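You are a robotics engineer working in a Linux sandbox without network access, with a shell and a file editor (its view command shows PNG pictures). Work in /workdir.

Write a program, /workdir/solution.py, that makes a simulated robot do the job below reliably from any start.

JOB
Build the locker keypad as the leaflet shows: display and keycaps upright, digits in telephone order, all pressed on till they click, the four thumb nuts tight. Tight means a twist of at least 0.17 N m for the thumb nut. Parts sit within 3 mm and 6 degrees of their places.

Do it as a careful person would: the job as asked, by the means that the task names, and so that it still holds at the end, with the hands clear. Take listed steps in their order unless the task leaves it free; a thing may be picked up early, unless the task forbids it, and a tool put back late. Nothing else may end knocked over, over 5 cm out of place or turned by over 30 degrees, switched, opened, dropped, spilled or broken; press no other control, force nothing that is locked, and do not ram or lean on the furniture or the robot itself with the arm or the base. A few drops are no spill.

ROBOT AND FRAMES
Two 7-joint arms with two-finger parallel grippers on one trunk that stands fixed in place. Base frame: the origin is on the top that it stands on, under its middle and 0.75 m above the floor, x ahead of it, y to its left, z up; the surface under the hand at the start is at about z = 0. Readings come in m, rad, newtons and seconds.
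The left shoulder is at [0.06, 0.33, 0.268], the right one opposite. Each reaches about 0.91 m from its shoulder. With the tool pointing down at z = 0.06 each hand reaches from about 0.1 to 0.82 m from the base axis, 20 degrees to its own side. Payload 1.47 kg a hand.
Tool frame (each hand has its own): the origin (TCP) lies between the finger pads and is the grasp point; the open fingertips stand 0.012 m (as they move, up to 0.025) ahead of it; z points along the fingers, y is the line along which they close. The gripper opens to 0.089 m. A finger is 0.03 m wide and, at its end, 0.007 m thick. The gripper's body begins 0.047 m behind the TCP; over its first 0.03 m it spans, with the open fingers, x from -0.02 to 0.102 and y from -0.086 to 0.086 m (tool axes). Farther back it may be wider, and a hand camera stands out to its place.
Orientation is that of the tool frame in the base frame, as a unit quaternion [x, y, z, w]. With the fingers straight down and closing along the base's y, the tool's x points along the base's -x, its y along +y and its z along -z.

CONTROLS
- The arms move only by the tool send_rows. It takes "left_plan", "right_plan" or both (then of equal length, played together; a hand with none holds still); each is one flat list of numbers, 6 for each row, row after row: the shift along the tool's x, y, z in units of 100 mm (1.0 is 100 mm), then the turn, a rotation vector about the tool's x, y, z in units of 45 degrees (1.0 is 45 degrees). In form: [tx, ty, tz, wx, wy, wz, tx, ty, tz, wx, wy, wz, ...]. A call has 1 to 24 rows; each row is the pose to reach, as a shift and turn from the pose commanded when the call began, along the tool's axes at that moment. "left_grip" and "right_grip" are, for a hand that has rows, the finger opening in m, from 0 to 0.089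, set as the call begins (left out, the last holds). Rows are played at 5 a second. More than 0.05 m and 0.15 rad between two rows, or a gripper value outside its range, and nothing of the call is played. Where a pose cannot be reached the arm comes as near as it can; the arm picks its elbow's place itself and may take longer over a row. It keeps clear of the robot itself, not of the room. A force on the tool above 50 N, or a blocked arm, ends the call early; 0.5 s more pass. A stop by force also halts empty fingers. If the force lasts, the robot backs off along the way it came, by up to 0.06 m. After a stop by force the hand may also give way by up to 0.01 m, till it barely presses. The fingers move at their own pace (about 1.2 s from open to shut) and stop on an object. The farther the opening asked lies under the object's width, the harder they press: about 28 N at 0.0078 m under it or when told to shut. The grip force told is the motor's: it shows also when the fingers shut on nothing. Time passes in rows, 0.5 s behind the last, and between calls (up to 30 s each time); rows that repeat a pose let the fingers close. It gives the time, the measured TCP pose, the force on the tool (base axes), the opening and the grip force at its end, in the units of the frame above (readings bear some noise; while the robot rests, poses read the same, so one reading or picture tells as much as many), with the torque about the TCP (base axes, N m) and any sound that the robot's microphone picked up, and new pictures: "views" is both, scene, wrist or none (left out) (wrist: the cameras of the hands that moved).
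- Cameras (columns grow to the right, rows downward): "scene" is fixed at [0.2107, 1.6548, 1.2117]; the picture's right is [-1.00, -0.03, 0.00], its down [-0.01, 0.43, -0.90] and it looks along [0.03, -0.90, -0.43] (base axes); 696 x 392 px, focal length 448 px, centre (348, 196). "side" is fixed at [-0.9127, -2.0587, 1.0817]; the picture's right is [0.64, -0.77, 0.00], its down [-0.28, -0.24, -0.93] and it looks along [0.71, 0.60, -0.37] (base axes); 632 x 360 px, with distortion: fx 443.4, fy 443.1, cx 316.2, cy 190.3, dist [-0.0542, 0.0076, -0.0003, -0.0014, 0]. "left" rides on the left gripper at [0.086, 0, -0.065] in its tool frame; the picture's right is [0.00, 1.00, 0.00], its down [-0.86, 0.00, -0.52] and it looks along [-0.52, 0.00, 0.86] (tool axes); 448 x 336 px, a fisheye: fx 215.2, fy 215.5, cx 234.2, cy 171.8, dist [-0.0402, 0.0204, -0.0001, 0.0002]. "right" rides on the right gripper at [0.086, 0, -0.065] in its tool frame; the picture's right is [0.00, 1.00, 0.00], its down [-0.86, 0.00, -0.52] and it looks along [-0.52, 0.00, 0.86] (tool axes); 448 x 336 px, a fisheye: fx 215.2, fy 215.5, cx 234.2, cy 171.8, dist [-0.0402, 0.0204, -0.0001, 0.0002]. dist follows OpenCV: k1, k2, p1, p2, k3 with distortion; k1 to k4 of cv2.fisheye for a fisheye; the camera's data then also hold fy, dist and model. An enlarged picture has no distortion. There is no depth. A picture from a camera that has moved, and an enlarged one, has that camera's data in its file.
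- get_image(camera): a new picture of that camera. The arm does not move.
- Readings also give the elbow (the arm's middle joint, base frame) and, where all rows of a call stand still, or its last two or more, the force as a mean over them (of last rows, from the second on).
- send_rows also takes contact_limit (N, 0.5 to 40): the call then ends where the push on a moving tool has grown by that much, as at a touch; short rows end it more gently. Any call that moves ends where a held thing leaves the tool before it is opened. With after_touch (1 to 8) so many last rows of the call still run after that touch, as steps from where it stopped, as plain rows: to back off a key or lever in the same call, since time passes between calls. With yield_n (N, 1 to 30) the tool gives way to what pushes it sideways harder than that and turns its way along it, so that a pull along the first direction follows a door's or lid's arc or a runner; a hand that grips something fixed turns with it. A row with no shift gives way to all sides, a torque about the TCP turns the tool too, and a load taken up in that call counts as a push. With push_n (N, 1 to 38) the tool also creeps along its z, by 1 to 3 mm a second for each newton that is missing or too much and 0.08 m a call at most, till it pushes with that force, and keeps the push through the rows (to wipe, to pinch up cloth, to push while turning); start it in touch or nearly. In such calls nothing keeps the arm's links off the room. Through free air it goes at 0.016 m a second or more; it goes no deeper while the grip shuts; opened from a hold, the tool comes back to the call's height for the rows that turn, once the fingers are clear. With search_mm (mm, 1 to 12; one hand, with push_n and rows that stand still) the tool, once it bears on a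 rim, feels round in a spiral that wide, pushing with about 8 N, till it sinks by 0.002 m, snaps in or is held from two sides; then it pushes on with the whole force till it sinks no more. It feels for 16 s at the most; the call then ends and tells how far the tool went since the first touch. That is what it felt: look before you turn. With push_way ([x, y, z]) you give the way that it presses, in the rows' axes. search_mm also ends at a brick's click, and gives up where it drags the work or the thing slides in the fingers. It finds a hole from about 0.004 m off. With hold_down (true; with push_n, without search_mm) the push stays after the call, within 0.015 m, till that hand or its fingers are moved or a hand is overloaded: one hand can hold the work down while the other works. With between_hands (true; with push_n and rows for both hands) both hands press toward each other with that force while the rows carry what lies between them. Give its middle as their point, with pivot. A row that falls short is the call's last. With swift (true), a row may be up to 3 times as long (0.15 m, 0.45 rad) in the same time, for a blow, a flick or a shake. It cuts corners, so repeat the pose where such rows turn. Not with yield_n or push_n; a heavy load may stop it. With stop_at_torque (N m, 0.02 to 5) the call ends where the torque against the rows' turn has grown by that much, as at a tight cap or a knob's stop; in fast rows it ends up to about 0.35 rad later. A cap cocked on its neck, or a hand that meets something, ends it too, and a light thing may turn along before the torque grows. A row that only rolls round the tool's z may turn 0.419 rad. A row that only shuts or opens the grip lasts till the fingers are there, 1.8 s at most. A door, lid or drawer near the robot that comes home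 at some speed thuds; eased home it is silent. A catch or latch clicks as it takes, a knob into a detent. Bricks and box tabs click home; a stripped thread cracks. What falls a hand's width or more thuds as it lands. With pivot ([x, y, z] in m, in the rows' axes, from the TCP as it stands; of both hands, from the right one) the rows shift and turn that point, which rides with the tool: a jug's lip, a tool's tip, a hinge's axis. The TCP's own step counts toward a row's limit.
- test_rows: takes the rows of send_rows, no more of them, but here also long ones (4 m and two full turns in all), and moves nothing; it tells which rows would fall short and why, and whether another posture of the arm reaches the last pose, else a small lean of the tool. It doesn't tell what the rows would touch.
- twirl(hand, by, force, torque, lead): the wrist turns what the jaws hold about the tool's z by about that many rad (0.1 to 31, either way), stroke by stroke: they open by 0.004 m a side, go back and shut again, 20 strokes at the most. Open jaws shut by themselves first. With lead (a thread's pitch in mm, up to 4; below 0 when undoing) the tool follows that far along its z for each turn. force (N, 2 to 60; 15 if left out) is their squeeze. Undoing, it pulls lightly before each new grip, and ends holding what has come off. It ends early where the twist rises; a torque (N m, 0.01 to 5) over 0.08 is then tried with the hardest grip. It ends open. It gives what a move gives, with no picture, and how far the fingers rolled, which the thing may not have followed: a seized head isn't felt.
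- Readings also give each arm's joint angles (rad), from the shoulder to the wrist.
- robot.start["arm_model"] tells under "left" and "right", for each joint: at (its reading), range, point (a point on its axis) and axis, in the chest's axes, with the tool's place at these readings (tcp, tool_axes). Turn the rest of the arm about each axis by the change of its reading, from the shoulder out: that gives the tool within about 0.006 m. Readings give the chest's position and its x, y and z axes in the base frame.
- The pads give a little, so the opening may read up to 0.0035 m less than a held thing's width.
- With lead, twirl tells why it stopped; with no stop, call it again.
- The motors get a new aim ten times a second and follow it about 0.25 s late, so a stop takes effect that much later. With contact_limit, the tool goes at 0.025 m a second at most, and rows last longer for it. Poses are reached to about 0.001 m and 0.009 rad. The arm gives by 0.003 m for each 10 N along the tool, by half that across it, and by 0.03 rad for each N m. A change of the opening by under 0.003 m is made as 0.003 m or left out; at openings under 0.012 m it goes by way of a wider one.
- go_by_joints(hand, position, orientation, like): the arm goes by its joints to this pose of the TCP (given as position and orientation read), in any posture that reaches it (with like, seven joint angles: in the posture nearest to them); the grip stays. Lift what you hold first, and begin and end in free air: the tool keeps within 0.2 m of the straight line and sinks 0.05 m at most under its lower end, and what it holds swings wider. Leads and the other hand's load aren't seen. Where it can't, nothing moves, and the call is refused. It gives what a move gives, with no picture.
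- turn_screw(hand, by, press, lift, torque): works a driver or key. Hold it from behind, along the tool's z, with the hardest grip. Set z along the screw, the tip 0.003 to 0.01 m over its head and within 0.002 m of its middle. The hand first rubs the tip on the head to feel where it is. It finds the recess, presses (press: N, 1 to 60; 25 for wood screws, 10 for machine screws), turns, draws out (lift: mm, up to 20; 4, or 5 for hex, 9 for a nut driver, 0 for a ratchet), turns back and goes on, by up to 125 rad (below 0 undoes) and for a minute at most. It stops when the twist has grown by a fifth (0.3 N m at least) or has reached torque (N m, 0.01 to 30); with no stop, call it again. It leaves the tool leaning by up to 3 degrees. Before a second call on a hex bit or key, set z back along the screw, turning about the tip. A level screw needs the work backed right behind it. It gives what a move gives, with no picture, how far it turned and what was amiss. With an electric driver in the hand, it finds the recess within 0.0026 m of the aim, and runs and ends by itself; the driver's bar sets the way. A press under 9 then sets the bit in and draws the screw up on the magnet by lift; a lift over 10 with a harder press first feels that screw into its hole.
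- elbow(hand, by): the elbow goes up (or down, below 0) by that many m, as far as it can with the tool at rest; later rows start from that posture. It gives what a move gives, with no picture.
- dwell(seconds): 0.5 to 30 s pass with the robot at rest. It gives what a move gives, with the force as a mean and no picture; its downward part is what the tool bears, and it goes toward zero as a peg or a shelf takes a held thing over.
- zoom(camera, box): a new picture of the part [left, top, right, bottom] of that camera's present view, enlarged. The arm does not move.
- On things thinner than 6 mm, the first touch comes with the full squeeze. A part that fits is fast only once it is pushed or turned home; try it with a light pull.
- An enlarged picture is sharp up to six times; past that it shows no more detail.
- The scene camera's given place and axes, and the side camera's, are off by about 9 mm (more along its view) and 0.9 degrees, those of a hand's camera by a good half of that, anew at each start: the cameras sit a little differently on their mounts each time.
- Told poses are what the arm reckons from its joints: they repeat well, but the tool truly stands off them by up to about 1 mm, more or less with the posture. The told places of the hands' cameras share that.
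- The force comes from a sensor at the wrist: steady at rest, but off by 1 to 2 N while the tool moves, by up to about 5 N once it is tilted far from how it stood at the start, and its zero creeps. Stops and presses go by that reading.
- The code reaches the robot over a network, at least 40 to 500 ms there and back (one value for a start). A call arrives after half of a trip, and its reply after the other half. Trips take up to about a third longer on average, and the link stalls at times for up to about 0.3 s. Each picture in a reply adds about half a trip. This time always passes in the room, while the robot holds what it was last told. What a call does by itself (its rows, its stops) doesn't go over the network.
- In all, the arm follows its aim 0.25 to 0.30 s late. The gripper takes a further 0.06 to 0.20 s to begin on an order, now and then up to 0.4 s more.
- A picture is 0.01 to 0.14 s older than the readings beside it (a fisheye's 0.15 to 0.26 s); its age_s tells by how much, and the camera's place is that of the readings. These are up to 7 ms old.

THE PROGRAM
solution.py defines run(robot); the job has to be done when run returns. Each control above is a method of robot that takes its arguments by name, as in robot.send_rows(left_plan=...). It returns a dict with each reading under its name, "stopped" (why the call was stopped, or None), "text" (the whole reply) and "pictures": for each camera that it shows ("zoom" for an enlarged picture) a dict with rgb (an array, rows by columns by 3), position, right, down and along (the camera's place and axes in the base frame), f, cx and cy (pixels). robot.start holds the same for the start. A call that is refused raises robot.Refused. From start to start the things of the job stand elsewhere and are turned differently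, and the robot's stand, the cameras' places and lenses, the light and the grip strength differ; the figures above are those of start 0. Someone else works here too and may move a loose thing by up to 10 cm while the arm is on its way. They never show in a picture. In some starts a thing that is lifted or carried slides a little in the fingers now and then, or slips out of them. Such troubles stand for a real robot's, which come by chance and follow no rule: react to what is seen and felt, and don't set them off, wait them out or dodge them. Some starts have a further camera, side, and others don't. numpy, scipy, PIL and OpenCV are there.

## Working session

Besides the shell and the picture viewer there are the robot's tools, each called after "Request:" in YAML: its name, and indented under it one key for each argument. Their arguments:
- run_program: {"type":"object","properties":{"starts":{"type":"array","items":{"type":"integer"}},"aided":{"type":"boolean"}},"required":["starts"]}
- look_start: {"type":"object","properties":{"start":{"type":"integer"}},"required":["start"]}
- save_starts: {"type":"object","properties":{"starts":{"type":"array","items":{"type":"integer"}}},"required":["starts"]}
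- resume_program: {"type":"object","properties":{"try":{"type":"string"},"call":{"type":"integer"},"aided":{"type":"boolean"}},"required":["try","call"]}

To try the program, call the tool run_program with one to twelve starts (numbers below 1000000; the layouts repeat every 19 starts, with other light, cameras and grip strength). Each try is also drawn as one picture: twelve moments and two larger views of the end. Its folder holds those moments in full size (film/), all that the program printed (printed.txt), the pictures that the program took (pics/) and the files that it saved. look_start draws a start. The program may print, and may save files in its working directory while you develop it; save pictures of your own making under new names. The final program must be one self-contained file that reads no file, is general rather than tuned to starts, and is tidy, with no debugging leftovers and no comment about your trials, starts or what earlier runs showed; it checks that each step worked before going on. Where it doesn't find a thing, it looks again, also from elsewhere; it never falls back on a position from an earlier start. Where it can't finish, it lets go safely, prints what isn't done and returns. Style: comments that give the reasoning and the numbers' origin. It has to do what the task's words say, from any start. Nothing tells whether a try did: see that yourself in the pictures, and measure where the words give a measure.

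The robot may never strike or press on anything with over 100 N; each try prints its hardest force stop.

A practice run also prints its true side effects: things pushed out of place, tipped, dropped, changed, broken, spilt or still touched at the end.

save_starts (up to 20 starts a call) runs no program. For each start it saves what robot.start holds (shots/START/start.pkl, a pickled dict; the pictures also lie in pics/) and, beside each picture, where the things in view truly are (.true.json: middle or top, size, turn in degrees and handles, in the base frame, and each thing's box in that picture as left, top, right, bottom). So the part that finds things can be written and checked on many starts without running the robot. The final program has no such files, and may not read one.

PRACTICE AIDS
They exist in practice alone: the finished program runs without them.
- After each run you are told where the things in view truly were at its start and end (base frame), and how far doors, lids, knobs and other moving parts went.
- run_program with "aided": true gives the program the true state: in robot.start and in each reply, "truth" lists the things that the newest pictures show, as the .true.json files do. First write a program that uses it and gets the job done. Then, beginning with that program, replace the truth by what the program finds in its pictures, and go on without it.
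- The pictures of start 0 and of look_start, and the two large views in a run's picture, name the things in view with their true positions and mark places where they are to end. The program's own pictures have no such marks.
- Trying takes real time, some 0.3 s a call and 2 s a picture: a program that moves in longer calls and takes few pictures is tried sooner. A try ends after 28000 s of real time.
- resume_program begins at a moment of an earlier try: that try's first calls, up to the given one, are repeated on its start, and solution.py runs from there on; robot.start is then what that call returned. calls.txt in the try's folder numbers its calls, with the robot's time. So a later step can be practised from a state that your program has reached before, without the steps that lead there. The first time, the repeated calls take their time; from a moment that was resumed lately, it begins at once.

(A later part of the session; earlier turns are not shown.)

```bash
cd /workdir && cat src/d_arm.py src/d_map.py
```

```text
# ---------------------------------------------------------------- the arms

CAMERA = Pose((0.086, 0, -0.065), turn(-np.arctan2(0.5165, 0.8563) * Y) @ turn(90 * DEG * Z))
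OUT_OF_REACH = 0.045  # the strain beyond which an arm does not get to a pose


def tip_length(opening):
    """How far the fingertips stand ahead of the TCP; the linkage draws them back as it opens."""
    return np.interp(opening, [0, 0.028, 0.04, 0.06, 0.089], [0.0248, 0.0246, 0.0237, 0.0206, 0.012])


def gripper(opening, camera=True):
    """The hand as blocks in the tool frame: per side the pad, its backing and two steps of
    the linkage; then the body, and the camera with its bracket and counterweight."""
    h, t = opening / 2 / MM, tip_length(opening) / MM
    solids = [block((-24, 34), (-54, 54), (-150, -46))]
    for s in (1, -1):
        solids += [block((-15, 15), (s * h, s * (h + 7)), (t - 52, t)),
                   block((-9, 9), (s * h, s * (h + 14)), (t - 40, t - 9)),
                   block((-14, 14), (s * h, s * (h + 28)), (t - 56, t - 36)),
                   block((-14, 14), (s * h, s * min(h + 52, 86)), (-80, t - 56))]
    if camera:
        solids += [block((72, 110), (-16, 16), (-102, -57)), block((-56, 75), (-19, 19), (-132, -77)),
                   block((-42, 42), (-52, 52), (-260, -150))]
    return solids


def aimed(target, distance, R, ahead, aside):
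    """The tool's pose that has the target this far from the camera, at these angles off the tool's z."""
    return Pose(target - R @ (CAMERA.p + distance * unit(np.array([-np.tan(ahead), np.tan(aside), 1]))), R)


class Arm:
    """One arm with its camera. All moves are given in the base frame and sent relative to
    the measured pose, so that repeating a move corrects what is left of its error."""

    def __init__(self, robot, name, readings):
        self.robot, self.name, self.readings = robot, name, readings
        self.side = 1 if name == "left" else -1
        chest = Pose(readings["chest position"], np.array(readings["chest axes"]).T)
        self.shoulder = chest.apply(robot.start["arm_model"][name]["point"][0])
        self.lens = robot.start["pictures"][name]
        self.mount, self.snaps = Pose(), 0
        self.held, self.hold = None, Pose()  # the part in the fingers and its pose in the tool frame

    def read(self, what):
        return self.readings[f"{self.name}_{what}"]

    @property
    def pose(self):
        return Pose(self.read("position"), Rotation.from_quat(self.read("orientation")).as_matrix())

    @property
    def opening(self):
        return self.read("opening")

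    def call(self, control, **arguments):
        reply = getattr(self.robot, control)(**arguments)
        self.readings.update(reply)
        self.snaps += "snap" in str(reply.get("heard"))
        return reply

    def rows(self, poses):
        """The poses as rows, whose turns count on past half a turn instead of flipping over."""
        back, rows, last = self.pose.inverse(), [], np.zeros(3)
        for pose in poses:
            step = back @ pose
            twist = rotvec(step.R)
            last = min((twist + k * 2 * np.pi * unit(twist) for k in (0, -1, 1)), key=lambda v: np.linalg.norm(v - last))
            rows += [*step.p / 0.1, *last / (45 * DEG)]
        return [float(v) for v in rows]

    def play(self, poses, grip=None, **options):
        if grip is not None:
            options[f"{self.name}_grip"] = float(grip)
        return self.call("send_rows", **{f"{self.name}_plan": self.rows(poses)}, **options)

    def twist(self, pose):
        """The last joint's angle at this pose with the elbow upright, give or take full turns."""
        offset = pose.p - self.shoulder
        return wrap(self.side * (lean_and_yaw(pose.R)[1] - np.arctan2(offset[1], offset[0])) - np.pi)

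    def to_wrist(self, pose):
        """The level way from the column to the wrist, which is 247 mm behind the TCP."""
        return (pose.apply(-0.247 * Z) - self.shoulder) * [1, 1, 0]

    def strain(self, pose):
        """How far (m) the wrist is outside the ring round the column in which the arm moves with ease."""
        out = np.linalg.norm(self.to_wrist(pose))
        return max(0.24 - out, out - 0.66, 0)

    def awkwardness(self, pose):
        """A price, in seconds, for coming near the end of the reach or of the last joint."""
        return 10 * (self.strain(pose) / 0.02) ** 2 + 30 * max(abs(self.twist(pose)) - 2.6, 0)

    def effort(self, pose):
        """About how many seconds it takes to get to a pose, with its awkwardness."""
        spin = abs(self.twist(pose) - self.read("joint angles")[6])
        return max(np.linalg.norm(pose.p - self.pose.p) / 0.2, spin / 0.65) + self.awkwardness(pose)

    def reaches(self, goals):
        """Whether the arm can go through these goals, as the robot itself reckons."""
        poses = self.route(goals, 0.1, 0.4)
        if max(map(self.strain, poses)) > max(OUT_OF_REACH, self.strain(self.pose)):
            return False
        some = [poses[round(k)] for k in np.linspace(0, len(poses) - 1, min(len(poses), 24))]
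        return "short" not in self.robot.test_rows(**{f"{self.name}_plan": self.rows(some)})["text"]

    def route(self, goals, stride=0.04, stride_angle=0.13):
        """Rows through the goals: straight lines for the hand (or what it holds) that bend round the
        arm's own column, with the yaw turning the way that keeps the last joint inside its +-175 degrees."""
        here, poses = self.pose, []
        joint = self.read("joint angles")[6]
        twist = joint + wrap(self.twist(here) - joint)
        pivot = self.hold.p * [1, 1, 0]
        for goal in goals:
            # The elbow can swing to lend the joint some 0.3 rad, which spares a full turn.
            new_twist = twist + wrap(self.twist(goal) - twist)
            if abs(new_twist) > np.pi + 0.3:
                new_twist = wrap(new_twist)
            (lean, yaw), (new_lean, new_yaw) = lean_and_yaw(here.R), lean_and_yaw(goal.R)
            a, b = (here.p - self.shoulder)[:2], (goal.p - self.shoulder)[:2]
            rough = self.side * (new_twist - twist) + np.arctan2(b[1], b[0]) - np.arctan2(a[1], a[0])
            spin = rough + wrap(new_yaw - yaw - rough)
            s = np.linspace(0, 1, 50)
            path = np.linspace(here.apply(pivot), goal.apply(pivot), 50)
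            offsets = (path - self.shoulder)[:, :2]
            least = np.interp(s, [0, 0.3, 0.7, 1], np.minimum(0.26, np.linalg.norm(offsets[[0, 0, -1, -1]], axis=1)))
            path[:, :2] += unit(offsets) * np.maximum(least - np.linalg.norm(offsets, axis=1), 0)[:, None]
            angle = np.hypot(spin, np.linalg.norm(new_lean - lean)) + 0.5 * abs(spin) * np.linalg.norm(new_lean - lean)
            length = 49 * np.linalg.norm(np.diff(path, axis=0), axis=1).max() + angle * np.linalg.norm(pivot)
            count = max(1, int(np.ceil(max(length / stride, angle / stride_angle))))
            for f in np.arange(1, count + 1) / count:
                R = turn(lean + f * (new_lean - lean)) @ down(yaw + f * spin)
                poses.append(Pose([np.interp(f, s, axis) for axis in path.T] - R @ pivot, R))
            here, twist = goal, new_twist
        return poses

    def move(self, *goals, grip=None, stride=0.04):
        """Goes through the goals in free air. The last pose is held for two more rows, as the
        arm lags by 0.3 s and a picture shows what was up to 0.26 s ago."""
        poses = self.route(goals, stride)
        poses += poses[-1:] * 2
        for first in range(0, len(poses), 24):
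            reply = self.play(poses[first:first + 24], grip)
            if reply["stopped"]:
                raise Trouble(f"the {self.name} arm was {reply['stopped']}")
            if gap(self.pose, poses[first:first + 24][-1])[0] > 0.012:
                raise Trouble(f"the {self.name} arm fell short of its aim")

    def feel(self, goal, limit, stride):
        """Goes to the goal, unless it meets something with this force (N) first."""
        poses = self.route([goal], stride)
        for first in range(0, len(poses), 24):
            reply = self.play(poses[first:first + 24], contact_limit=limit)
            if reply["stopped"]:
                break
        return reply

    def settle(self, goal):
        """Goes to the goal as exactly as can be. The motors' aim lies on a grid of 1 mm and half
        a degree, so only corrections by whole steps of it have a sure effect."""
        self.move(goal)
        for _ in range(3):
            here = self.pose
            shift = np.round((goal.p - here.p) / MM * 0.9) * MM
            twist = np.round(rotvec(goal.R @ here.R.T) / (0.5 * DEG) * 0.75) * 0.5 * DEG
            if not shift[:2].any() and not twist.any():
                break
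            self.play([Pose(here.p + shift, turn(twist) @ here.R)])

    def raise_elbow(self):
        """The elbow drifts sideways, where it hampers the arm; this brings it back over the wrist's line."""
        if abs(np.cross(unit(self.to_wrist(self.pose)), self.read("elbow") - self.shoulder)[2]) > 0.12:
            self.call("elbow", hand=self.name, by=0.15)

    def grip(self, opening):
        return self.play([self.pose], grip=opening)

    def release(self, opening):
        self.grip(opening)
        self.held, self.hold = None, Pose()

    def withdraw(self):
        """Draws the open fingers away from a part, halfway between straight up and straight back."""
        away = unit(Z - self.pose.R[:, 2])
        self.play(self.route([self.pose.shifted(0.015 * away), self.pose.shifted(0.055 * away)], 0.01))

    def look(self, target, half):
        """An enlarged picture that spans half (m) to each side of the target."""
        camera = self.pose @ CAMERA @ self.mount
        q = camera.inverse().apply(target)
        off_axis = np.arctan2(np.hypot(*q[:2]), q[2])
        bend = 1 + sum(k * off_axis ** (2 * i + 2) for i, k in enumerate(self.lens["dist"]))
        middle = [self.lens["cx"], self.lens["cy"]] + self.lens["f"] * off_axis * bend * unit(q[:2])
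        size = np.array(self.lens["rgb"].shape[1::-1])
        reach = np.clip(self.lens["f"] * np.arctan2(half, np.linalg.norm(q)), 24, size[1] / 2)
        middle = np.clip(middle, reach, size - reach)
        reply = self.robot.zoom(camera=self.name, box=[round(v) for v in np.r_[middle - reach, middle + reach]])
        return View(reply["pictures"]["zoom"], self)


# ---------------------------------------------------------------- the table from above

CELL = 2 * MM


def grid(x, y):
    """Points CELL apart over two ranges, 2 mm above the origin's plane (about the parts' middles)."""
    return np.stack(np.meshgrid(np.arange(*x, CELL), np.arange(*y, CELL), 2 * MM, indexing="ij"), -1)[:, :, 0]


def find_mat(views):
    """The mat's pose from its near and left edges, where warm wood gives way to the blue table.
    It lies square to the robot and is 12 mm thick."""
    points = grid((0.1, 0.6), (0.1, 0.85)) + 10 * MM * Z
    falls = []
    for axis, way in ((0, -1), (1, 1)):
        total, count = 0, 0
        for view in views:
            inner, outer = (view.project(points + s * way * 6 * MM * np.eye(3)[axis]) for s in (-1, 1))
            seen = view.inside(inner) & view.inside(outer)
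            fall = view.sample(inner, view.tints)[..., 0] - view.sample(outer, view.tints)[..., 0]
            total, count = total + (seen * np.clip(fall, -0.6, 0.6)).sum(1 - axis), count + seen.sum(1 - axis)
        falls.append(ndimage.gaussian_filter1d(total / (count + 30), 2))
    if falls[1].max() < 0.2:
        raise Trouble("the mat was not found")
    guess = flat(points[falls[0].argmax(), 0, 0], points[0, falls[1].argmax(), 1] - 0.45, 0.012)
    # With a longer reach the fit would be drawn to the mat's shadow.
    return fit(MAT, guess, views, (2.5, 2, 1.5), ON_A_SURFACE)[0]


class Map:
    """What the views show on the mat and the table that is neither mat nor table."""

    def __init__(self, views, mat, solids):
        self.points = mat.apply(grid((-0.12, 0.48), (-0.596, 0.596)))
        self.layers = []
        for view in views:
            eye, pixels = view.camera.p, view.project(self.points)
            seen = view.inside(pixels)
            points = self.points[seen]
            on_mat = np.zeros_like(seen)
            on_mat[seen] = hidden(points + (points - eye) * 0.014 / (eye[2] - 0.014), eye, MAT.placed(mat), 0)
            seen[seen] = ~hidden(points, eye, [*solids, *view.fingers], -3 * MM)
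            tints = view.sample(pixels, view.tints)
            # The mat is the warmest large thing in a picture and the table the coolest.
            plain = np.where(on_mat[..., None], self.backdrop(tints, seen & on_mat, 85),
                             self.backdrop(tints, seen & ~on_mat, 30))
            warm, green, bright = np.moveaxis(tints - plain, -1, 0)
            odd = seen & ((abs(warm) > 0.13) | (abs(green) > 0.1) | (bright < -0.9) | (bright > 0.4))
            gold = (warm > np.where(on_mat, 0.5, 1.2)) & (green > 0.08)
            self.layers.append((seen, odd, gold & odd))
        self.seen = sum(layer[0].astype(int) for layer in self.layers)
        self.odd = sum(layer[1].astype(np.float32) for layer in self.layers) / np.maximum(self.seen, 1)

    @staticmethod
    def backdrop(tints, region, percentile):
        """The region's own tints, smoothed over some 50 mm, with whatever lies on it left out."""
        if not region.any():
            return tints
        plain = np.percentile(tints[region], [percentile, 50, 50], axis=0).diagonal()
        for allowed in (0.15, 0.11, 0.09):
            weight = (region & (abs(tints - plain)[..., :2].max(-1) < allowed)).astype(np.float32)[..., None]
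            sums = cv2.blur(cv2.blur(np.dstack([tints * weight, weight]), (21, 21)), (21, 21))
            plain = (sums[..., :3] + 0.02 * plain) / (sums[..., 3:] + 0.02)
        return plain

    def rectangles(self, length, width, count=3):
        """The poses (up to a half turn) where a rectangle is best filled, with a free rim."""
        odd = cv2.resize(self.odd.astype(np.float32), None, fx=0.5, fy=0.5, interpolation=cv2.INTER_AREA)
        along, across = np.meshgrid(*[np.arange(-48, 49) * 2 * CELL] * 2, indexing="ij")
        yaws, merits = np.arange(0, 180, 3) * DEG, []
        for yaw in yaws:
            out = np.maximum(abs(along * np.cos(yaw) + across * np.sin(yaw)) - length / 2,
                             abs(across * np.cos(yaw) - along * np.sin(yaw)) - width / 2)
            inner, rim = (out < 0) & (out > -0.03), (out > 0) & (out < 0.016)
            merits.append(cv2.filter2D(odd, -1, inner / inner.sum() - rim / rim.sum(), borderType=cv2.BORDER_CONSTANT))
        merits, places, poses = np.array(merits), self.points[::2, ::2][:len(odd), :odd.shape[1]], []
        for _ in range(count):
            k, row, column = np.unravel_index(merits.argmax(), merits.shape)
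            poses.append(flat(*places[row, column], yaws[k]))
            merits[:, np.linalg.norm(places - poses[-1].p, axis=-1) < 0.1] = -1
        return poses

    def blobs(self):
        """Places of small things with the shapes that they may have, the largest first."""
        found = []
        for seen, odd, gold in self.layers:
            solid = ndimage.binary_fill_holes(ndimage.binary_closing(odd))
            solid = ndimage.binary_opening(solid, np.ones((4, 4))) & seen
            depth = ndimage.gaussian_filter(ndimage.distance_transform_edt(solid), 1.0) * CELL
            labels = ndimage.label(solid)[0]
            for row, column in np.argwhere((depth == ndimage.maximum_filter(depth, 11)) & (depth > 5.5 * MM)):
                whole = labels == labels[row, column]
                near = whole & (np.linalg.norm(self.points - self.points[row, column], axis=-1) < 0.018)
                shapes = [NUT] if gold[near].mean() > 0.2 else [CAP, NUT]
                found.append((depth[row, column], self.points[near].mean(0), shapes))
                if whole.sum() * CELL ** 2 > 0.002:  # the display covers 0.0036 m2, a cap a third of that
                    found.append((1 + whole.sum(), self.points[whole].mean(0), [DISPLAY]))
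        return [blob[1:] for blob in sorted(found, key=lambda blob: -blob[0])]


def find_big(shape, size, height, views, chart, last_seen=None):
    """The pose of the housing, board or plate, or None. It lies flat with its origin about this
    high, or, after a mishap, perhaps aslant on other things near where it was last seen."""
    level = ANYHOW * [1, 1, 1, 0.1, 0.1, 0.5]  # with some give for a camera that is not calibrated yet

    def match(guesses, freedom):
        near = [view for view in views if view.inside(view.project(guesses[0].p), -100)]
        return search(shape, guesses, near, (4 * MM, 2 * MM, MM), freedom) if near else (guesses[0], 0.0)

    def matches():
        for spot in chart.rectangles(*size):
            ways = [flat(*spot.p[:2], height, spot.yaw + half_turn) for half_turn in (0, np.pi)]
            pose = match([guess for way in ways for guess in scattered(way, (0.01, 0.005, 0, 0, 0, 0.02), 30, way.R)], level)[0]
            # The rows of keys look alike, so the match is also slid along its length and turned round.
            slides = sorted(np.arange(-25, 26) * 4 * MM, key=abs)
            yield match([pose @ flat(x, 0, 0, half_turn) for x in slides for half_turn in (0, np.pi)], level)
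        if last_seen:
            middle = flat(*last_seen.p[:2], min(last_seen.p[2], 0.038), last_seen.yaw)
            guesses = scattered(middle, (0.015, 0.025, 0.008, 0.12, 0.03, 0.08), 3000, middle.R)
            yield from (match(guesses[k:k + 100], ANYHOW) for k in range(0, len(guesses), 100))

    best, most = None, 0.48  # other things meet up to 0.46 of the edges, the right one 0.52 or more
    for pose, share in matches():
        log('find big', shape.name, ps(pose), round(share, 2))
        if share > most:
            best, most = fit(shape, pose, views, (3, 2, 1.5), level)[0], share
        if most > 0.74:  # the housing with the board in it passes for the plate by up to 0.67
            break
    return best


@functools.cache
def ways_to_lie(shape):
    """Poses over the origin in which a small part may lie: flat, leaning on the mat's edge,
    on its side or upside down, on the table or on the mat."""
    period, tilts = {CAP: (90, (32, 90)), DISPLAY: (180, (20,)), NUT: (15, (40, 90, 140, 180))}[shape]
    turns = [turn(yaw * DEG * Z) for yaw in np.arange(0, period, period / 12)]
    for tilt, toward in itertools.product(tilts, range(0, 360, 40)):
        turns += [turn(toward * DEG * Z) @ turn(tilt * DEG * Y) @ turn(yaw * DEG * Z)
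                  for yaw in range(0, period if tilt < 90 else 1, 30)]
    return [Pose((0, 0, floor + shape.depth(R)), R) for R in turns for floor in (0, 0.012)]


def find_small(shape, place, views, floor=0.0):
    """The pose of a small part that lies about this place, and the share of its edges that were met.
    floor is how much higher than usual it lies."""
    ways = ways_to_lie(shape) * (1 + 200 // len(ways_to_lie(shape)))
    shifts = np.random.default_rng(0).normal(size=(len(ways), 3)) * [4 * MM, 4 * MM, MM] + [*place[:2], floor]
    pose, share = search(shape, [way.shifted(shift) for way, shift in zip(ways, shifts)], views,
                         np.array([5, 3, 2, 1, 0.5]) * MM, 2 * ANYHOW)
    return fit(shape, pose, views, (3, 2), ANYHOW * 0.5)[0], share


def calibrate(arm, shape, pose, height, views, others):
    """Finds how the camera truly sits on the hand from views of one part with the hand turned
    several ways: a shift of the camera makes the part seem to wander as the hand turns."""
    rows, places = [], []
    for view in views:
        guesses = scattered(pose, np.array([8 * MM, 8 * MM, 3 * MM, 0, 0, 0.01]), 60)
        seen = search(shape, guesses, [view], np.array([4, 2, 1]) * MM, ANYHOW * [1, 1, 1, 0.01, 0.01, 0.2])[0]
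        seen, share = fit(shape, seen, [view], (4, 2, 1.5), ANYHOW * [2, 2, 2, 0.1, 0.1, 0.2])
        if share > 0.55:
            rows.append(np.c_[np.eye(3)[:, :2], -view.camera.R])
            places.append(seen.p - height * Z)
    if len(rows) < 3:
        raise Trouble(f"the {arm.name} camera saw too little of the {shape.name}")
    x, y, *shift = np.linalg.lstsq(np.vstack(rows), np.concatenate(places), rcond=None)[0]
    arm.mount = arm.mount @ Pose(shift)
    return fit(shape, flat(x, y, height, pose.yaw), views + others, (6, 4, 3, 2, 1.5),
               ON_A_SURFACE * [1, 1, 0.1, 0.1, 0.1, 1], calibrate=arm)
```

```bash
cd /workdir && cat src/e_bench.py
```

```text
# ---------------------------------------------------------------- moving among the things

@functools.cache
def hand_points(opening_mm):
    """Points on the hand, each with the room it needs: the fingers' shape is known to
    1 mm, the rest only roughly."""
    solids = gripper(opening_mm * MM)
    skins = [(solid.skin(5 * MM), 0) if solid.high[2] > 0 else (solid.skin(16 * MM), 4 * MM) for solid in solids]
    return np.vstack([np.c_[skin, np.full(len(skin), room)] for skin, room in skins])


def clearance(poses, points, solids):
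    """The least room, up to 30 mm, that points (tool frame, as in hand_points) keep from the solids."""
    places = np.vstack([pose.apply(points[:, :3]) for pose in poses])
    room = np.tile(points[:, 3], len(poses))
    low, high = places.min(0) - 0.03, places.max(0) + 0.03
    least = 0.03
    for solid in solids:
        if (solid.bounds[1] > low).all() and (solid.bounds[0] < high).all():
            near = places[:, 2] < solid.bounds[1][2] + 0.03
            least = (solid.distance(places[near]) - room[near]).min(initial=least)
    return least


class Part:
    """A part of the keypad. One that was only seen from afar is rough: its place may be 5 mm off.
    Its label tells which seat it belongs on: a cap's sign, a nut's stud, another part's name.
    One that has fallen on other things has a floor: it lies that much higher than usual."""

    def __init__(self, shape, pose, rough=False, floor=0.0):
        self.shape, self.pose, self.rough, self.floor = shape, pose, rough, floor
        self.label, self.fitter, self.done = None, None, False
        self.swing, self.turned = None, 0.0  # a nut's free range of yaws, and how far it has been run down

    def solids(self):
        if not self.rough:
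            return self.shape.placed(self.pose)
        half = self.shape.solids[0].high[:2] + 5 * MM if self.shape is DISPLAY else (0.018, 0.018)
        return [Box((*half, 0), (-half[0], -half[1], 0.032), flat(*self.pose.p[:2], 0, self.pose.yaw))]

    @property
    def outline(self):
        return printed(self.shape, self.label) if self.label in INK else self.shape


# Where a hand is to go, the poses that it must be able to reach from there, and its opening on the way.
Aim = collections.namedtuple("Aim", "pose then grip", defaults=((), None))


class Motion:
    """What is known to stand on the table, and the ways of the hands among it."""

    def __init__(self, robot):
        readings = dict(robot.start)
        self.left, self.right = self.arms = [Arm(robot, name, readings) for name in ("left", "right")]
        self.mat = None
        self.loose, self.fitted = [], []  # the first of the fitted is the housing itself
        # The arms' columns, and the camera pole with its foot.
        self.own = [solid.moved(Pose(arm.shoulder * [1, 1, 0])) for arm in self.arms for solid in disc(72, (0, 330))]
        self.own += [block((-50, 50), (-50, 50), (0, 60)), block((-100, 30), (-35, 35), (0, 900))]

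    def solids(self, without=None, floors=True):
        fixed = [solid.moved(self.mat) for solid in ROOM + BATTENS + FLOORS * floors] if self.mat else []
        return self.own + fixed + [solid for part in self.loose + self.fitted if part is not without for solid in part.solids()]

    def load(self, arm, opening=None):
        """Points on the hand and on what it holds."""
        points = [hand_points(round((opening or arm.opening) / MM))]
        if arm.held:
            skin = np.vstack([solid.skin(8 * MM) for solid in arm.held.shape.placed(arm.hold)])
            points.append(np.c_[skin, np.zeros(len(skin))])
        return np.vstack(points)

    @staticmethod
    def home(arm, height):
        """A place well out in front of the arm's column, where the hand can turn freely."""
        return np.array([0.44, 0.28 * arm.side, height])

    def styles(self, arm, goal, height):
        """Ways to the goal at a height: level; back from the wall; turning last; turning first;
        turning out in the open, perhaps after a step away from the table's end."""
        start, end = (Pose((*pose.p[:2], height), pose.R) for pose in (arm.pose, goal))
        inward = [Pose((np.clip(pose.p[0], 0.3, 0.42), *pose.p[1:]), pose.R) for pose in (start, end)]
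        in_the_open = [Pose(self.home(arm, height), pose.R) for pose in (start, end)]
        return [[start, *corners, end, goal] for corners in (
            [], inward, [Pose(end.p, start.R)], [Pose(start.p, end.R)],
            in_the_open, [start.shifted(-0.14 * arm.side * Y), *in_the_open])]

    def way(self, arm, aim, roundabout=False):
        """Goals that lead to the aim through free air, each style as low as it clears the things; or None."""
        points, solids = self.load(arm), self.solids()
        need = min(0.012, clearance([arm.pose, aim.pose], points, solids)) - 1.5 * MM
        height = max(arm.pose.p[2], aim.pose.p[2])
        level, *others = zip(*[self.styles(arm, aim.pose, height + lift) for lift in (0, 0.04, 0.09, 0.15)])
        for style in others if roundabout else ([[aim.pose]], level):
            goals = next((goals for goals in style if clearance(arm.route(goals, 0.015), points, solids) > need), None)
            if goals and arm.reaches([*goals, *aim.then]):
                return goals
        return None

    def go(self, arm, goals, grip=None):
        arm.move(*goals, grip=grip, stride=0.03 if arm.held else 0.04)
        arm.raise_elbow()

    def unwind(self, arm):
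        """Takes the hand out into the open and untwists the arm."""
        for R in (arm.pose.R, down(np.pi)):
            aim = Aim(Pose(self.home(arm, 0.22), R))
            goals = self.way(arm, aim) or self.way(arm, aim, roundabout=True)
            if goals:
                self.go(arm, goals)

    def reach(self, arm, aims, purpose):
        """Takes the hand to the first of the aims that it has a way to, and gives that aim's index.
        If there is none, the arm's posture may be to blame, so it is unwound for a second round."""
        for unwound, roundabout in itertools.product((False, True), repeat=2):
            if aims and unwound and not roundabout:
                log('   unwind')
                self.unwind(arm)
            for index, aim in enumerate(aims):
                goals = self.way(arm, aim, roundabout)
                if goals:
                    if index or roundabout: log('   reach', purpose, index, roundabout, len(goals))
                    self.go(arm, goals, aim.grip)
                    return index
        raise NoWay(f"the {arm.name} arm has no way to {purpose}")

    def park(self, arm):
        """Over its own end of the mat, out of the other arm's way and out of its pictures."""
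        goal = Pose(self.mat.apply((0.14, arm.side * 0.46, 0.27)), down(arm.side * 90 * DEG))
        if gap(arm.pose, goal)[0] > 0.03:
            self.reach(arm, [Aim(goal, grip=0.04)], "its resting place")

    def use(self, arm):
        self.park(self.left if arm is self.right else self.right)
        return arm

    def view(self, arm, target, half, distance=0.19, earlier=()):
        """A picture of the target from a new side, 30 degrees or more from the earlier views."""
        options, yaw = [], lean_and_yaw(arm.pose.R)[1]
        for spin, lean, (ahead, aside), far in itertools.product(
                range(0, 360, 30), (0, -15, 20, 40), ((10, -21), (10, 21), (28, 0), (-6, 0)), (1, 1.3)):
            pose = aimed(target, distance * far, down(yaw + spin * DEG, lean * DEG), ahead * DEG, aside * DEG)
            toward = unit(pose.apply(CAMERA.p) - target)
            if (toward[2] > 0.75 and arm.strain(pose) < OUT_OF_REACH
                    and all(toward @ unit(view.camera.p - target) < 0.866 for view in earlier)):
                options.append((arm.effort(pose) + abs(lean) / 15 + 4 * far - 3 * toward[2], pose))
        points, solids = self.load(arm), self.solids()
        tall = [solid for solid in solids if solid.distance(target) > 5 * MM]
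        free = (Aim(pose) for _, pose in sorted(options, key=lambda option: option[0])
                if clearance([pose], points, solids) > 0.012 and not hidden(target, pose.apply(CAMERA.p), tall))
        self.reach(arm, list(itertools.islice(free, 6)), "a good view")
        return arm.look(target, half)

    def two_views(self, arm, target, half, distance=0.19):
        first = self.view(arm, target, half, distance)
        return [first, self.view(arm, target, half, distance, [first])]


# ---------------------------------------------------------------- finding the things

# The big parts' outlines, and the heights of their origins as they are laid out.
BIG = {PLATE: ((0.3, 0.17), 0.0225), BOARD: ((0.24, 0.136), 0.014), HOUSING: ((0.3, 0.17), MAT_TOP)}


class Finding(Motion):
    """Finds the parts with the hands' cameras."""

    def __init__(self, robot):
        super().__init__(robot)
        self.shifts = itertools.cycle((0, 0.04, -0.04))  # each new survey looks from elsewhere
        self.tried = []  # the places where parts have been gone for
        self.last_seen = {}  # by shape: where to look for a big part that is not found lying flat

    def overlook(self, arm, y):
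        """Two pictures from 0.45 m above that span the table's depth at this y."""
        self.reach(arm, [Aim(aimed(np.array([0.37, y, 0.01]), distance, down(arm.side * 90 * DEG, -12 * DEG), 12 * DEG, 0), grip=0.04)
                         for distance in (0.45, 0.4)], "a view of the table")
        return [arm.look(np.array([x, y - 0.04 * (arm is self.right), 0.01]), 0.16) for x in (0.25, 0.49)]

    def survey(self):
        """Looks over the whole table and finds all parts anew."""
        shift = next(self.shifts)
        if self.mat is None:
            self.mat = find_mat(self.overlook(self.left, 0.58 + shift) + self.overlook(self.left, 0.34 + shift))
        right, left = ([view for y in stations for view in self.overlook(self.use(arm), self.mat.p[1] + y + shift)]
                       for arm, stations in ((self.right, (-0.39, -0.1)), (self.left, (0.44, 0.15))))
        if not self.fitted:
            self.calibrate(self.left, PLATE, left)
            self.calibrate(self.right, BOARD, right)
            self.mat = find_mat(left)
        views = left + right
        chart = self.chart(views, [])
        if not self.fitted:
            self.fitted = [self.find(HOUSING, views, chart)]
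            self.fitted[0].done = True
        # A part that has fallen on it may hide the keypad; it is checked again before each fitting.
        last = self.fitted[0].pose
        self.shift_keypad(find_big(self.keypad(), *BIG[HOUSING], views, chart, last if len(self.fitted) > 1 else None) or last)
        note(views, self.keypad(), self.fitted[0].pose, 'survey')
        self.loose = [self.find(shape, views, self.chart(views, self.fitted)) for shape in (BOARD, PLATE) if not self.has(shape)]
        for place, shapes in self.chart(views, self.loose + self.fitted).blobs():
            near = [view for view in views if view.inside(view.project(place), 15)]
            if near and all(solid.distance(place) > 3 * MM for part in self.loose for solid in part.solids()):
                pose, share, shape = max(((*find_small(shape, place, near), shape) for shape in shapes), key=lambda f: f[1])
                if share > (0.5 if shape is DISPLAY else 0.3):
                    self.loose.append(Part(shape, flat(*(pose.p if shape is DISPLAY else place)[:2], 0.016, pose.yaw), True))

    def chart(self, views, parts):
        """A map that leaves out the fixed things and these parts."""
        hiding = [solid.moved(self.mat) for solid in ROOM + BATTENS] + self.own
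        return Map(views, self.mat, hiding + [solid for part in parts for solid in part.solids()])

    def find(self, shape, views, chart):
        pose = find_big(shape, *BIG[shape], views, chart, self.last_seen.get(shape))
        if pose is None:
            raise Trouble(f"the {shape.name} was not found")
        return Part(shape, pose)

    def calibrate(self, arm, shape, views):
        """Calibrates the arm's camera on a big part, with five views from round about it."""
        (length, _), height = BIG[shape]
        pose = self.find(shape, views, self.chart(views, [])).pose
        self.use(arm)
        round_about = []
        for yaw, slant in ((30, 30), (90, 0), (150, 15), (215, 25), (270, 30)):
            goals = self.way(arm, Aim(aimed(pose.p, 0.28, down(arm.side * yaw * DEG, (slant - 12) * DEG), 12 * DEG, 0)))
            if goals:
                self.go(arm, goals)
                round_about.append(arm.look(pose.p, 0.56 * length))
        calibrate(arm, shape, pose, height, round_about, views)

    def has(self, shape):
        return next((part for part in self.fitted if part.shape is shape), None)

    def keypad(self):
        """The housing with all that is fitted to it as one shape; the small parts only hide edges."""
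        edges, lines, solids = [], [], []
        for part in self.fitted:
            pose = self.fitted[0].pose.inverse() @ part.pose
            solids += part.shape.placed(pose)
            if part.shape in BIG:
                points = np.c_[pose.apply(part.shape.points[:, :3]), part.shape.points[:, 3:] @ pose.R.T]
                edges.append(points[~part.shape.thin])
                lines.append(points[part.shape.thin])
        return Shape("keypad", edges, solids, lines)

    def shift_keypad(self, pose):
        """Takes the keypad to lie there. Its outline is the same after a half turn, which it cannot have made."""
        housing, last = self.fitted[0], self.fitted[0].pose
        housing.pose = flat(*pose.p[:2], MAT_TOP, last.yaw + wrap(2 * (pose.yaw - last.yaw)) / 2)
        for part in self.fitted[1:]:
            part.pose = housing.pose @ last.inverse() @ part.pose

    def find_keypad(self, views, blockers=()):
        """Finds the keypad where it was last seen, give or take the few mm that a push drags it."""
        pose, share = locate(self.keypad(), self.fitted[0].pose, views, ON_A_SURFACE * [1, 1, 0.4, 0.25, 0.25, 0.4], blockers=blockers)
        log('keypad', ps(pose), round(share, 2)); note(views, self.keypad(), pose, 'keypad')
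        if share < 0.5:
            raise Trouble("the keypad is not where it was")
        self.shift_keypad(pose)

    def rummage(self, shape):
        """Looks, patch by patch, for a small part that has fallen on a big one, which the survey's map
        leaves out. The tops that it may lie on are 22 (the loose plate) to 58 mm (the caps) above the table."""
        parts = self.fitted + [part for part in self.loose if part.shape in BIG]
        tops = np.vstack([solid.skin(4 * MM) for part in parts for solid in part.solids()])
        best, most = None, 0.5
        for big in [part for part in self.fitted[:1] + self.loose if part.shape in BIG]:
            for patch in itertools.product((-0.1, 0, 0.1), (-0.04, 0.04)):
                middle = flat(*big.pose.apply((*patch, 0))[:2], 0.045, big.pose.yaw)
                views = self.two_views(self.use(self.left if big.pose.p[1] > 0 else self.right), middle.p, 0.075)
                for x, y, floor in itertools.product(np.linspace(-0.04, 0.04, 6), np.linspace(-0.032, 0.032, 5), (0.02, 0.044)):
                    pose, share = find_small(shape, middle.apply((x, y, 0)), views, floor)
                    share -= 0.15 * self.tries(pose)
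                    # It has to rest on something, and not in it as a fitted part does round its stem.
                    if (share > most and abs(min(solid.distance(tops).min() for solid in shape.placed(pose))) < 3.5 * MM
                            and all(view.inside(view.project(pose.p), 30) for view in views)):
                        best, most = pose, share
                log('rummage', best and ps(best), most); note(views, shape, best or middle, 'search')
        if best:
            self.loose.append(Part(shape, best, floor=best.p[2] - 0.02))

    def tries(self, pose):
        """How often a part has been gone for at this place."""
        return sum(np.linalg.norm((pose.p - place)[:2]) < 0.02 for place in self.tried)

    def examine(self, arm, part):
        """Looks at a part from two sides or more, to know just how it lies and what it is."""
        shape, place, label = part.shape, part.pose.p, None
        if shape in BIG:
            views = self.two_views(arm, place, 0.17, 0.26)
            pose, share = locate(shape, part.pose, views, ANYHOW * [1, 1, 0.4, 0.2, 0.2, 0.4])
            log('big', ps(pose), round(share, 2)); note(views, shape, pose, 'big')
            if share < 0.6:
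                raise Trouble(f"the {shape.name} is not where it was")
            part.pose, part.label, self.last_seen[shape] = pose, shape.name, pose
            return views
        views = self.two_views(arm, place, 0.075)
        while True:
            pose, share = find_small(shape, place, views, part.floor)
            log('examine', shape.name, ps(pose), round(share, 2), len(views))
            found = share > 0.45 and all(gap(pose, other.pose)[0] > 8 * MM for other in self.fitted if other.shape is shape)
            if found:
                pose, label = (levelled(way_up(pose, views)), None) if shape is NUT else recognise(shape, pose, views)
            # A print that faces sideways may take four views to be seen.
            if label or found and shape is NUT or len(views) > 2 + found:
                break
            try:
                views.append(self.view(arm, place, 0.075, earlier=views))
            except NoWay:
                break
        if not found:
            note(views, shape, pose, 'missed')
            raise Trouble(f"the {shape.name} is not where it was")
        part.pose, part.label, part.rough = pose, label, False
        note(views, part.outline, pose, 'examine')
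        # The neighbours' exact places tell how much room the fingers have.
        for other in self.loose:
            if other.rough and all(view.inside(view.project(other.pose.p), 50) for view in views[:2]):
                pose, share = find_small(other.shape, other.pose.p, views)
                if share > 0.5:
                    other.pose, other.rough = pose, False
        return views
```

```bash
cd /workdir && cat src/f_handling.py
```

```text
# ---------------------------------------------------------------- picking up and setting down

Grip = collections.namedtuple("Grip", "centres width depth yaws release")

# Per part: the points that it may be gripped round, its width there, how far the fingertips go
# past that point, the tool's yaws, and the opening that lets it go once it is fitted (all in mm).
# The plate is taken by a flange and the board by its middle switch, with the camera over
# a long side: from there the board leaves the housing in sight.
GRIPS = {BOARD: Grip([(-4, 0, 2)], 16, 0, (90, 270), 27),
         PLATE: Grip([(0, 83.75, 3), (0, -83.75, 3)], 2.5, 0, (0, 180), 16),
         DISPLAY: Grip([(0, 0, 0)], 40, -1, (90, 270), 44),
         CAP: Grip([(0, 0, 0)], 28, 0.5, range(0, 360, 90), 32),
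         NUT: Grip([(0, 0, 0)], 24.4, 4, range(0, 360, 20), 34)}

# The tilts (degrees) from which a part that is let go settles upright, on its side or upside
# down, with a good margin to its tipping angles, and the price of the regrips that follow.
RESTS = {CAP: [(0, 30, 0), (90, 15, 10), (180, 30, 20)],
         NUT: [(0, 20, 0), (90, 12, 10), (180, 25, 20)],
         DISPLAY: [(0, 25, 0)]}

# The hand's height for taking a big part back: one that has slid may dangle by its edge.
HIGH = 0.2


def grip_pose(shape, centre, yaw, pitch, offset, deeper):
    """The tool's pose in the part's frame, pitched about the closing line, with the part an
    offset along the pads and deeper between them than usual (degrees and mm)."""
    grip, R = GRIPS[shape], down(yaw * DEG, pitch * DEG)
    return Pose(MM * np.array(centre) - R @ (offset * MM, 0, tip_length(grip.width * MM) - (grip.depth + deeper) * MM), R)


def square_in_hand(shape, hold):
    """Whether a part that is held like this can be pushed straight onto its seat."""
    if shape in BIG:
        return True
    usual = grip_pose(shape, (0, 0, 0), 0, 0, 0, 0).inverse()
    return -hold.R[2, 2] > np.cos(13 * DEG) and abs(hold.p[0]) < 7.5 * MM and hold.p[2] - usual.p[2] < 4.5 * MM


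def ways_down(shape, hold):
    """How a held part can be left on a flat top: (price, the hand's lean, the part's height when
    it is let go, the drop from there), the best first."""
    corners = np.vstack([np.c_[solid.corners, np.full(8, 1.5 * MM if solid.high[2] > 0 else 6 * MM)]
                         for solid in gripper(GRIPS[shape].width * MM)])
    ways = []
    for lean in np.arange(-75, 46, 5):
        R = down(0, lean * DEG)
        lying = R @ hold.R
        height = shape.depth(lying)
        drop = max(0, (corners[:, 3] - (corners[:, :3] - hold.p) @ R[2]).max() - height)
        for rest, allowed, price in RESTS[shape]:
            off = abs(Pose(R=lying).tilt / DEG - rest)
            if off <= allowed and drop < 5 * MM:
                ways.append((price + 3 * (off / allowed) ** 2 + abs(lean) / 40 + drop / (2 * MM), lean * DEG, height + drop, drop))
    return sorted(ways)


@functools.cache
def price_of_hold(shape, pitch, offset, deeper):
    """The trouble that a grip leaves: none if the part can go straight to its seat."""
    grip = GRIPS[shape]
    hold = grip_pose(shape, grip.centres[0], grip.yaws[0], pitch, offset, deeper).inverse()
    unsure = abs(offset) / 6 + max(-deeper, 0) / 3
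    direct = unsure + abs(pitch) / 10 if square_in_hand(shape, hold) else np.inf
    ways = [] if shape in BIG else ways_down(shape, hold)
    return direct, 7 + unsure / 2 + (ways[0][0] if ways else np.inf)


class Handling(Finding):
    """Gets a loose part into a hand so that it can be fitted, by way of regrips if it lies awkwardly."""

    def seat(self, part, label=None):
        """Where the part belongs; the heights are those of the parts' origins in the finished keypad."""
        housing, board, label = self.fitted[0], self.has(BOARD), label or part.label
        if part.shape in BIG:
            return housing.pose @ Pose((14 if part.shape is BOARD else 28.5) * MM * Z)
        if part.shape is NUT:
            return housing.pose @ Pose(np.r_[label, 38] * MM)
        if part.shape is DISPLAY:
            return board.pose @ Pose((94 * MM, 0, 9 * MM))
        return board.pose @ Pose(np.r_[KEY_PLACES[KEY_ORDER.index(label)], 24.6] * MM)

    def on_seat(self, part, hold):
        """The tool's pose that has the part on its seat. A nut is put on in the middle of the hand's swing."""
        seat = self.seat(part)
        if part.shape is NUT:
            seat = flat(*seat.p, part.swing.mean() + Pose(R=FINGERS_DOWN @ hold.R).yaw)
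        return seat @ hold.inverse()

    def assign(self, arm, part):
        """Settles which arm fits the part: this one, unless the seat is a strain for it. A nut
        gets a bare stud, and the range of yaws that the hand can swing through there."""
        taken = [other.label for other in self.fitted]  # a cap whose sign is among these was misread
        labels = [label for label in (STUD_PLACES if part.shape is NUT else [part.label]) if label and label not in taken]
        options = [(max(fitter.strain(Pose(self.seat(part, label).p, FINGERS_DOWN)), 0.015), fitter is not arm, k, fitter, label)
                   for k, label in enumerate(labels) for fitter in self.arms]
        part.fitter, part.label = min(options)[3:] if options else (arm, None)
        if part.shape is NUT:
            place, solids = self.seat(part).p + 0.02 * Z, self.solids(part)
            yaws = np.arctan2(*(place - part.fitter.shoulder)[1::-1]) + np.arange(20, 341, 10) * DEG
            runs = ndimage.label([clearance([Pose(place + up * Z, down(yaw)) for up in (0, 0.04)], hand_points(36), solids) > 1.5 * MM
                                  for yaw in yaws])[0]
            if not runs.any():
                raise Trouble("there is no room round a stud")
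            part.swing = yaws[runs == np.bincount(runs)[1:].argmax() + 1][[0, -1]]
            log('stud', part.label, part.fitter.name, np.degrees(part.swing))

    def price_of_fitting(self, arm, part, hold):
        """How awkward it is to fit the part held like this; infinite where it cannot be done.
        The fingers' blocks are a little larger than the fingers, so they may overlap a neighbour by 0.7 mm."""
        if part.label is None or arm is not part.fitter or not square_in_hand(part.shape, hold):
            return np.inf
        tool = self.on_seat(part, hold)
        room = clearance([tool, tool.shifted(0.03 * Z)], hand_points(GRIPS[part.shape].release), self.solids(part))
        if room < -0.7 * MM or abs(arm.twist(tool)) > 3.0 or arm.strain(tool) > OUT_OF_REACH:
            return np.inf
        return 2 * max(0.8 - room / MM, 0) + arm.awkwardness(tool) / 5 * (part.shape is not NUT)

    def grips(self, arm, part):
        """All ways to take the part, the best first: (price, what names the hand's orientation, the tool's
        pose, the hold, whether the part is to go straight to its seat). A part that leans may also be
        taken with the closing line nearer to level; the pads then square it."""
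        shape, options = part.shape, []
        small = shape not in BIG
        for centre, yaw in itertools.product(GRIPS[shape].centres, GRIPS[shape].yaws):
            axis = part.pose.R @ down(yaw * DEG)[:, 1]
            for level in (0, 0.5, 1) if abs(axis[2]) > 0.1 else (1,):
                squaring = swing(axis, unit(axis * [1, 1, 1 - level]))
                squared = Pose(part.pose.p, turn(squaring) @ part.pose.R)
                for pitch in range(-180, 180, 10) if small else (0,):
                    tool = squared @ grip_pose(shape, centre, yaw, pitch, 0, 0)
                    if (np.linalg.norm(squaring) > 28 * DEG or abs(axis[2]) > 0.7 or tool.R[2, 2] > -0.3
                            or arm.strain(tool) > OUT_OF_REACH):
                        continue
                    price = np.linalg.norm(squaring) / (8 * DEG) + 2 * (1 + tool.R[2, 2]) + arm.effort(tool) / 5
                    for shifts in itertools.product((0, 3, -3, 6, -6, 11, -11), (0, 3, -3, -5.5)) if small else [(0, 0)]:
                        options += [(price + more, (level, centre, yaw, pitch), squared, shifts, direct)
                                    for more, direct in zip(price_of_hold(shape, pitch, *shifts), (True, False))
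                                    if more < np.inf]
        for price, name, squared, shifts, direct in sorted(options, key=lambda option: option[0]):
            tool = grip_pose(shape, *name[1:], *shifts)
            yield price, name, squared @ tool, tool.inverse(), direct

    def best_grips(self, arm, part):
        """The best few grips that have room round them, each with the hand turned another way:
        (price, the tool's pose, the hold, the opening)."""
        width = round(GRIPS[part.shape].width)
        others = [solid for solid in self.solids(part) if solid.distance(part.pose.p) < 0.35]
        best = {}
        for price, name, tool, hold, direct in self.grips(arm, part):
            prices = sorted(grip[0] for grip in best.values())
            if len(prices) >= 8 and price > prices[2] or prices and price > prices[0] + 30:
                break
            for opening, cramped in ((width + 16, 0), (width + 9, 0.5)):
                to_beat = best.get(name, [np.inf])[0]
                points = hand_points(opening)
                if price + cramped < to_beat and clearance([tool], points, others) > MM:
                    room = clearance([tool @ Pose(-k * 0.012 * Z) for k in range(5)], points, others + part.solids())
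                    total = price + cramped + max(3.5 - room / MM, 0) + (self.price_of_fitting(arm, part, hold) if direct else 0)
                    if room > MM and total < to_beat:
                        best[name] = total, tool, hold, opening * MM
        return sorted(best.values(), key=lambda grip: grip[0])[:8]

    def pick(self, arm, part, views):
        """Takes up a part that has just been examined in these views."""
        shape, grips = part.shape, self.best_grips(arm, part)
        aims = [Aim(tool @ Pose(-0.05 * Z), [tool, tool.shifted(0.055 * Z)], opening) for _, tool, _, opening in grips]
        log('grips', [round(g[0], 1) for g in grips])
        _, tool, hold, _ = grips[self.reach(arm, aims, f"grip the {shape.name}")]
        log('grip', ps(tool), 'lean', round(np.degrees(np.arccos(np.clip(-tool.R[2, 2], -1, 1)))), 'hold', hs(hold), arm.opening, 'strain', round(arm.strain(tool), 3))
        # A last look from right above, as someone may have moved the part meanwhile.
        view = arm.look(part.pose.p, 0.12 if shape in BIG else 0.06)
        freedom = ON_A_SURFACE if shape in BIG else ANYHOW * np.repeat([0.5, 0.02 if shape is NUT else 0.5], 3)
        pose = locate(part.outline, part.pose, views + [view], freedom)[0]
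        still_there = fit(part.outline, pose, [view], (4, 2), ANYHOW * 0.1)[1]
        log('last look', ps(pose), round(still_there, 2)); note([view], part.outline, pose, 'last')
        if still_there < 0.45:
            raise Trouble(f"the {shape.name} is not where it was")
        tool, part.pose = pose @ part.pose.inverse() @ tool, pose
        arm.move(tool @ Pose(-0.022 * Z))
        arm.feel(tool, 4, 4 * MM)
        if gap(arm.pose, tool)[0] > 3 * MM:
            raise Trouble(f"a finger met something on its way to the {shape.name}")
        arm.grip(0)
        log('gripped', arm.opening, (arm.pose.inverse() @ tool).p * 1000)
        self.check_grip(arm, shape)
        # The pads centre the part along the closing line and leave it where it is otherwise.
        arm.held, arm.hold = part, hold.shifted((arm.pose.inverse() @ tool).p * [1, 0, 1])
        self.loose.remove(part)
        arm.move(arm.pose.shifted(0.01 * Z), arm.pose.shifted(0.055 * Z), stride=0.012)
        self.second_opinion(arm, self.see_hold(arm))

    @staticmethod
    def check_grip(arm, shape):
        """The pads give by up to 3.5 mm, and a nut's knurls or a slight skew add to the width."""
        width = GRIPS[shape].width * MM
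        if not max(width - 3.5 * MM, 1.5 * MM) < arm.opening < width + 5 * MM:
            raise Trouble(f"the {shape.name} is not rightly in the fingers")

    def see_hold(self, arm):
        """Measures how the part sits in the fingers now; it can slide along the pads and turn between them."""
        part, expected = arm.held, arm.pose @ arm.hold
        self.check_grip(arm, part.shape)
        view = arm.look(expected.p, 0.13 if part.shape in BIG else 0.06 if part.shape is DISPLAY else 0.032)
        freedom = np.array([3 * MM, MM, 2 * MM, 0.03, 0.04, 0.01] if part.shape in BIG else [5 * MM, MM, 3 * MM, 0.02, 0.2, 0.02])
        pose, share = locate(part.outline, expected, [view], freedom, arm.pose.R)
        if share < 0.65:
            log('   hold?', hs(arm.pose.inverse() @ pose), round(share, 2))
            wider = locate(part.outline, expected, [view], freedom * [2.5, 1, 3, 1.5, 2, 1.5], arm.pose.R, count=300)
            pose, share = wider if wider[1] > share + 0.05 else (pose, share)
        log('hold', hs(arm.hold), '->', hs(arm.pose.inverse() @ pose), round(share, 2)); note([view], part.outline, pose, 'hold')
        if share < 0.5:
            raise Trouble(f"the {part.shape.name} is not rightly in the fingers")
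        arm.hold = arm.pose.inverse() @ pose
        return view

    @staticmethod
    def second_opinion(arm, view):
        """In the fingers a small part is seen from nearer than ever. A print that now reads
        otherwise than before leaves the part without a label, so that it is examined anew."""
        part, pose = arm.held, arm.pose @ arm.hold
        if part.shape is NUT and gap(way_up(pose, [view]), pose)[1] > 90 * DEG:
            log('DOUBT')
            arm.hold = arm.hold @ Pose(R=turn(np.pi * X))
        elif part.label in INK:
            upright, label, correlation = read_print(part.shape, pose, [view])
            log('   in hand', label, round(correlation, 2))
            if correlation > 0.55 and (label != part.label or gap(upright, pose)[1] > 45 * DEG):
                log('DOUBT')
                part.label = None

    def free_spots(self, arms):
        """Places on the mat with room all round, those best that are roomy, near the first arm's
        hand, and at a handy 0.4 m from the arms' columns."""
        spots = self.mat.apply([(x, y, 0.01) for x in np.arange(0.05, 0.32, 0.02) for y in np.arange(-0.41, 0.42, 0.02)])
        room = np.min([solid.distance(spots) for solid in self.solids(floors=False)], 0)
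        prices = np.linalg.norm(spots - arms[0].pose.p, axis=1) - 8 * np.minimum(room, 0.07)
        prices += 3 * np.max([abs(np.linalg.norm((spots - arm.shoulder)[:, :2], axis=1) - 0.4) for arm in arms], 0)
        chosen = []
        for k in np.argsort(prices):
            if room[k] > 0.035 and all(np.linalg.norm(spots[k] - other) > 0.06 for other in chosen):
                chosen.append(spots[k])
        return chosen[:5]

    def places_to_leave(self, arm, opening):
        """The best few of (the tool's pose, the drop from there) for leaving the held part: a big
        one where it came from, a small one on a free spot, as upright as the hand can turn it."""
        part, options = arm.held, []
        if part.shape in BIG:
            return [(part.pose @ arm.hold.inverse(), 0)]
        for (price, lean, height, drop), (rank, spot), yaw in itertools.product(
                ways_down(part.shape, arm.hold), enumerate(self.free_spots([arm, part.fitter])), range(0, 360, 30)):
            R = down(yaw * DEG, lean)
            tool = Pose((*spot[:2], MAT_TOP + height) - R @ arm.hold.p, R)
            if arm.strain(tool) < OUT_OF_REACH:
                options.append((price + rank / 3 + arm.effort(tool) / 5, tool, drop))
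        points, solids = self.load(arm, opening), self.solids(floors=False)
        free = ((tool, drop) for _, tool, drop in sorted(options, key=lambda option: option[0])
                if clearance([tool, tool @ Pose(-0.04 * Z)], points, solids) > 6 * MM)
        return list(itertools.islice(free, 8))

    def set_down(self, arm):
        """Leaves the held part on the mat, feeling for the touch."""
        part, opening = arm.held, (GRIPS[arm.held.shape].width + 12) * MM
        places = self.places_to_leave(arm, opening)
        aims = [Aim(tool.shifted((HIGH - tool.p[2] if part.shape in BIG else 0.035) * Z), [tool]) for tool, _ in places]
        tool, drop = places[self.reach(arm, aims, f"set the {part.shape.name} down")]
        log('set down', ps(tool), 'lean', round(np.degrees(np.arccos(np.clip(-tool.R[2, 2], -1, 1)))), 'part', ps(tool @ arm.hold), 'drop', drop * 1000)
        if not arm.feel(tool.shifted(5 * MM * Z), 3, 4 * MM)["stopped"]:
            arm.feel(tool.shifted(-MM * Z * (drop == 0)), 2.5, MM)
        part.pose, part.rough, part.floor, part.label = arm.pose @ arm.hold, part.shape not in BIG, 0.0, None
        self.loose.append(part)
        arm.release(opening)
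        arm.withdraw()
```

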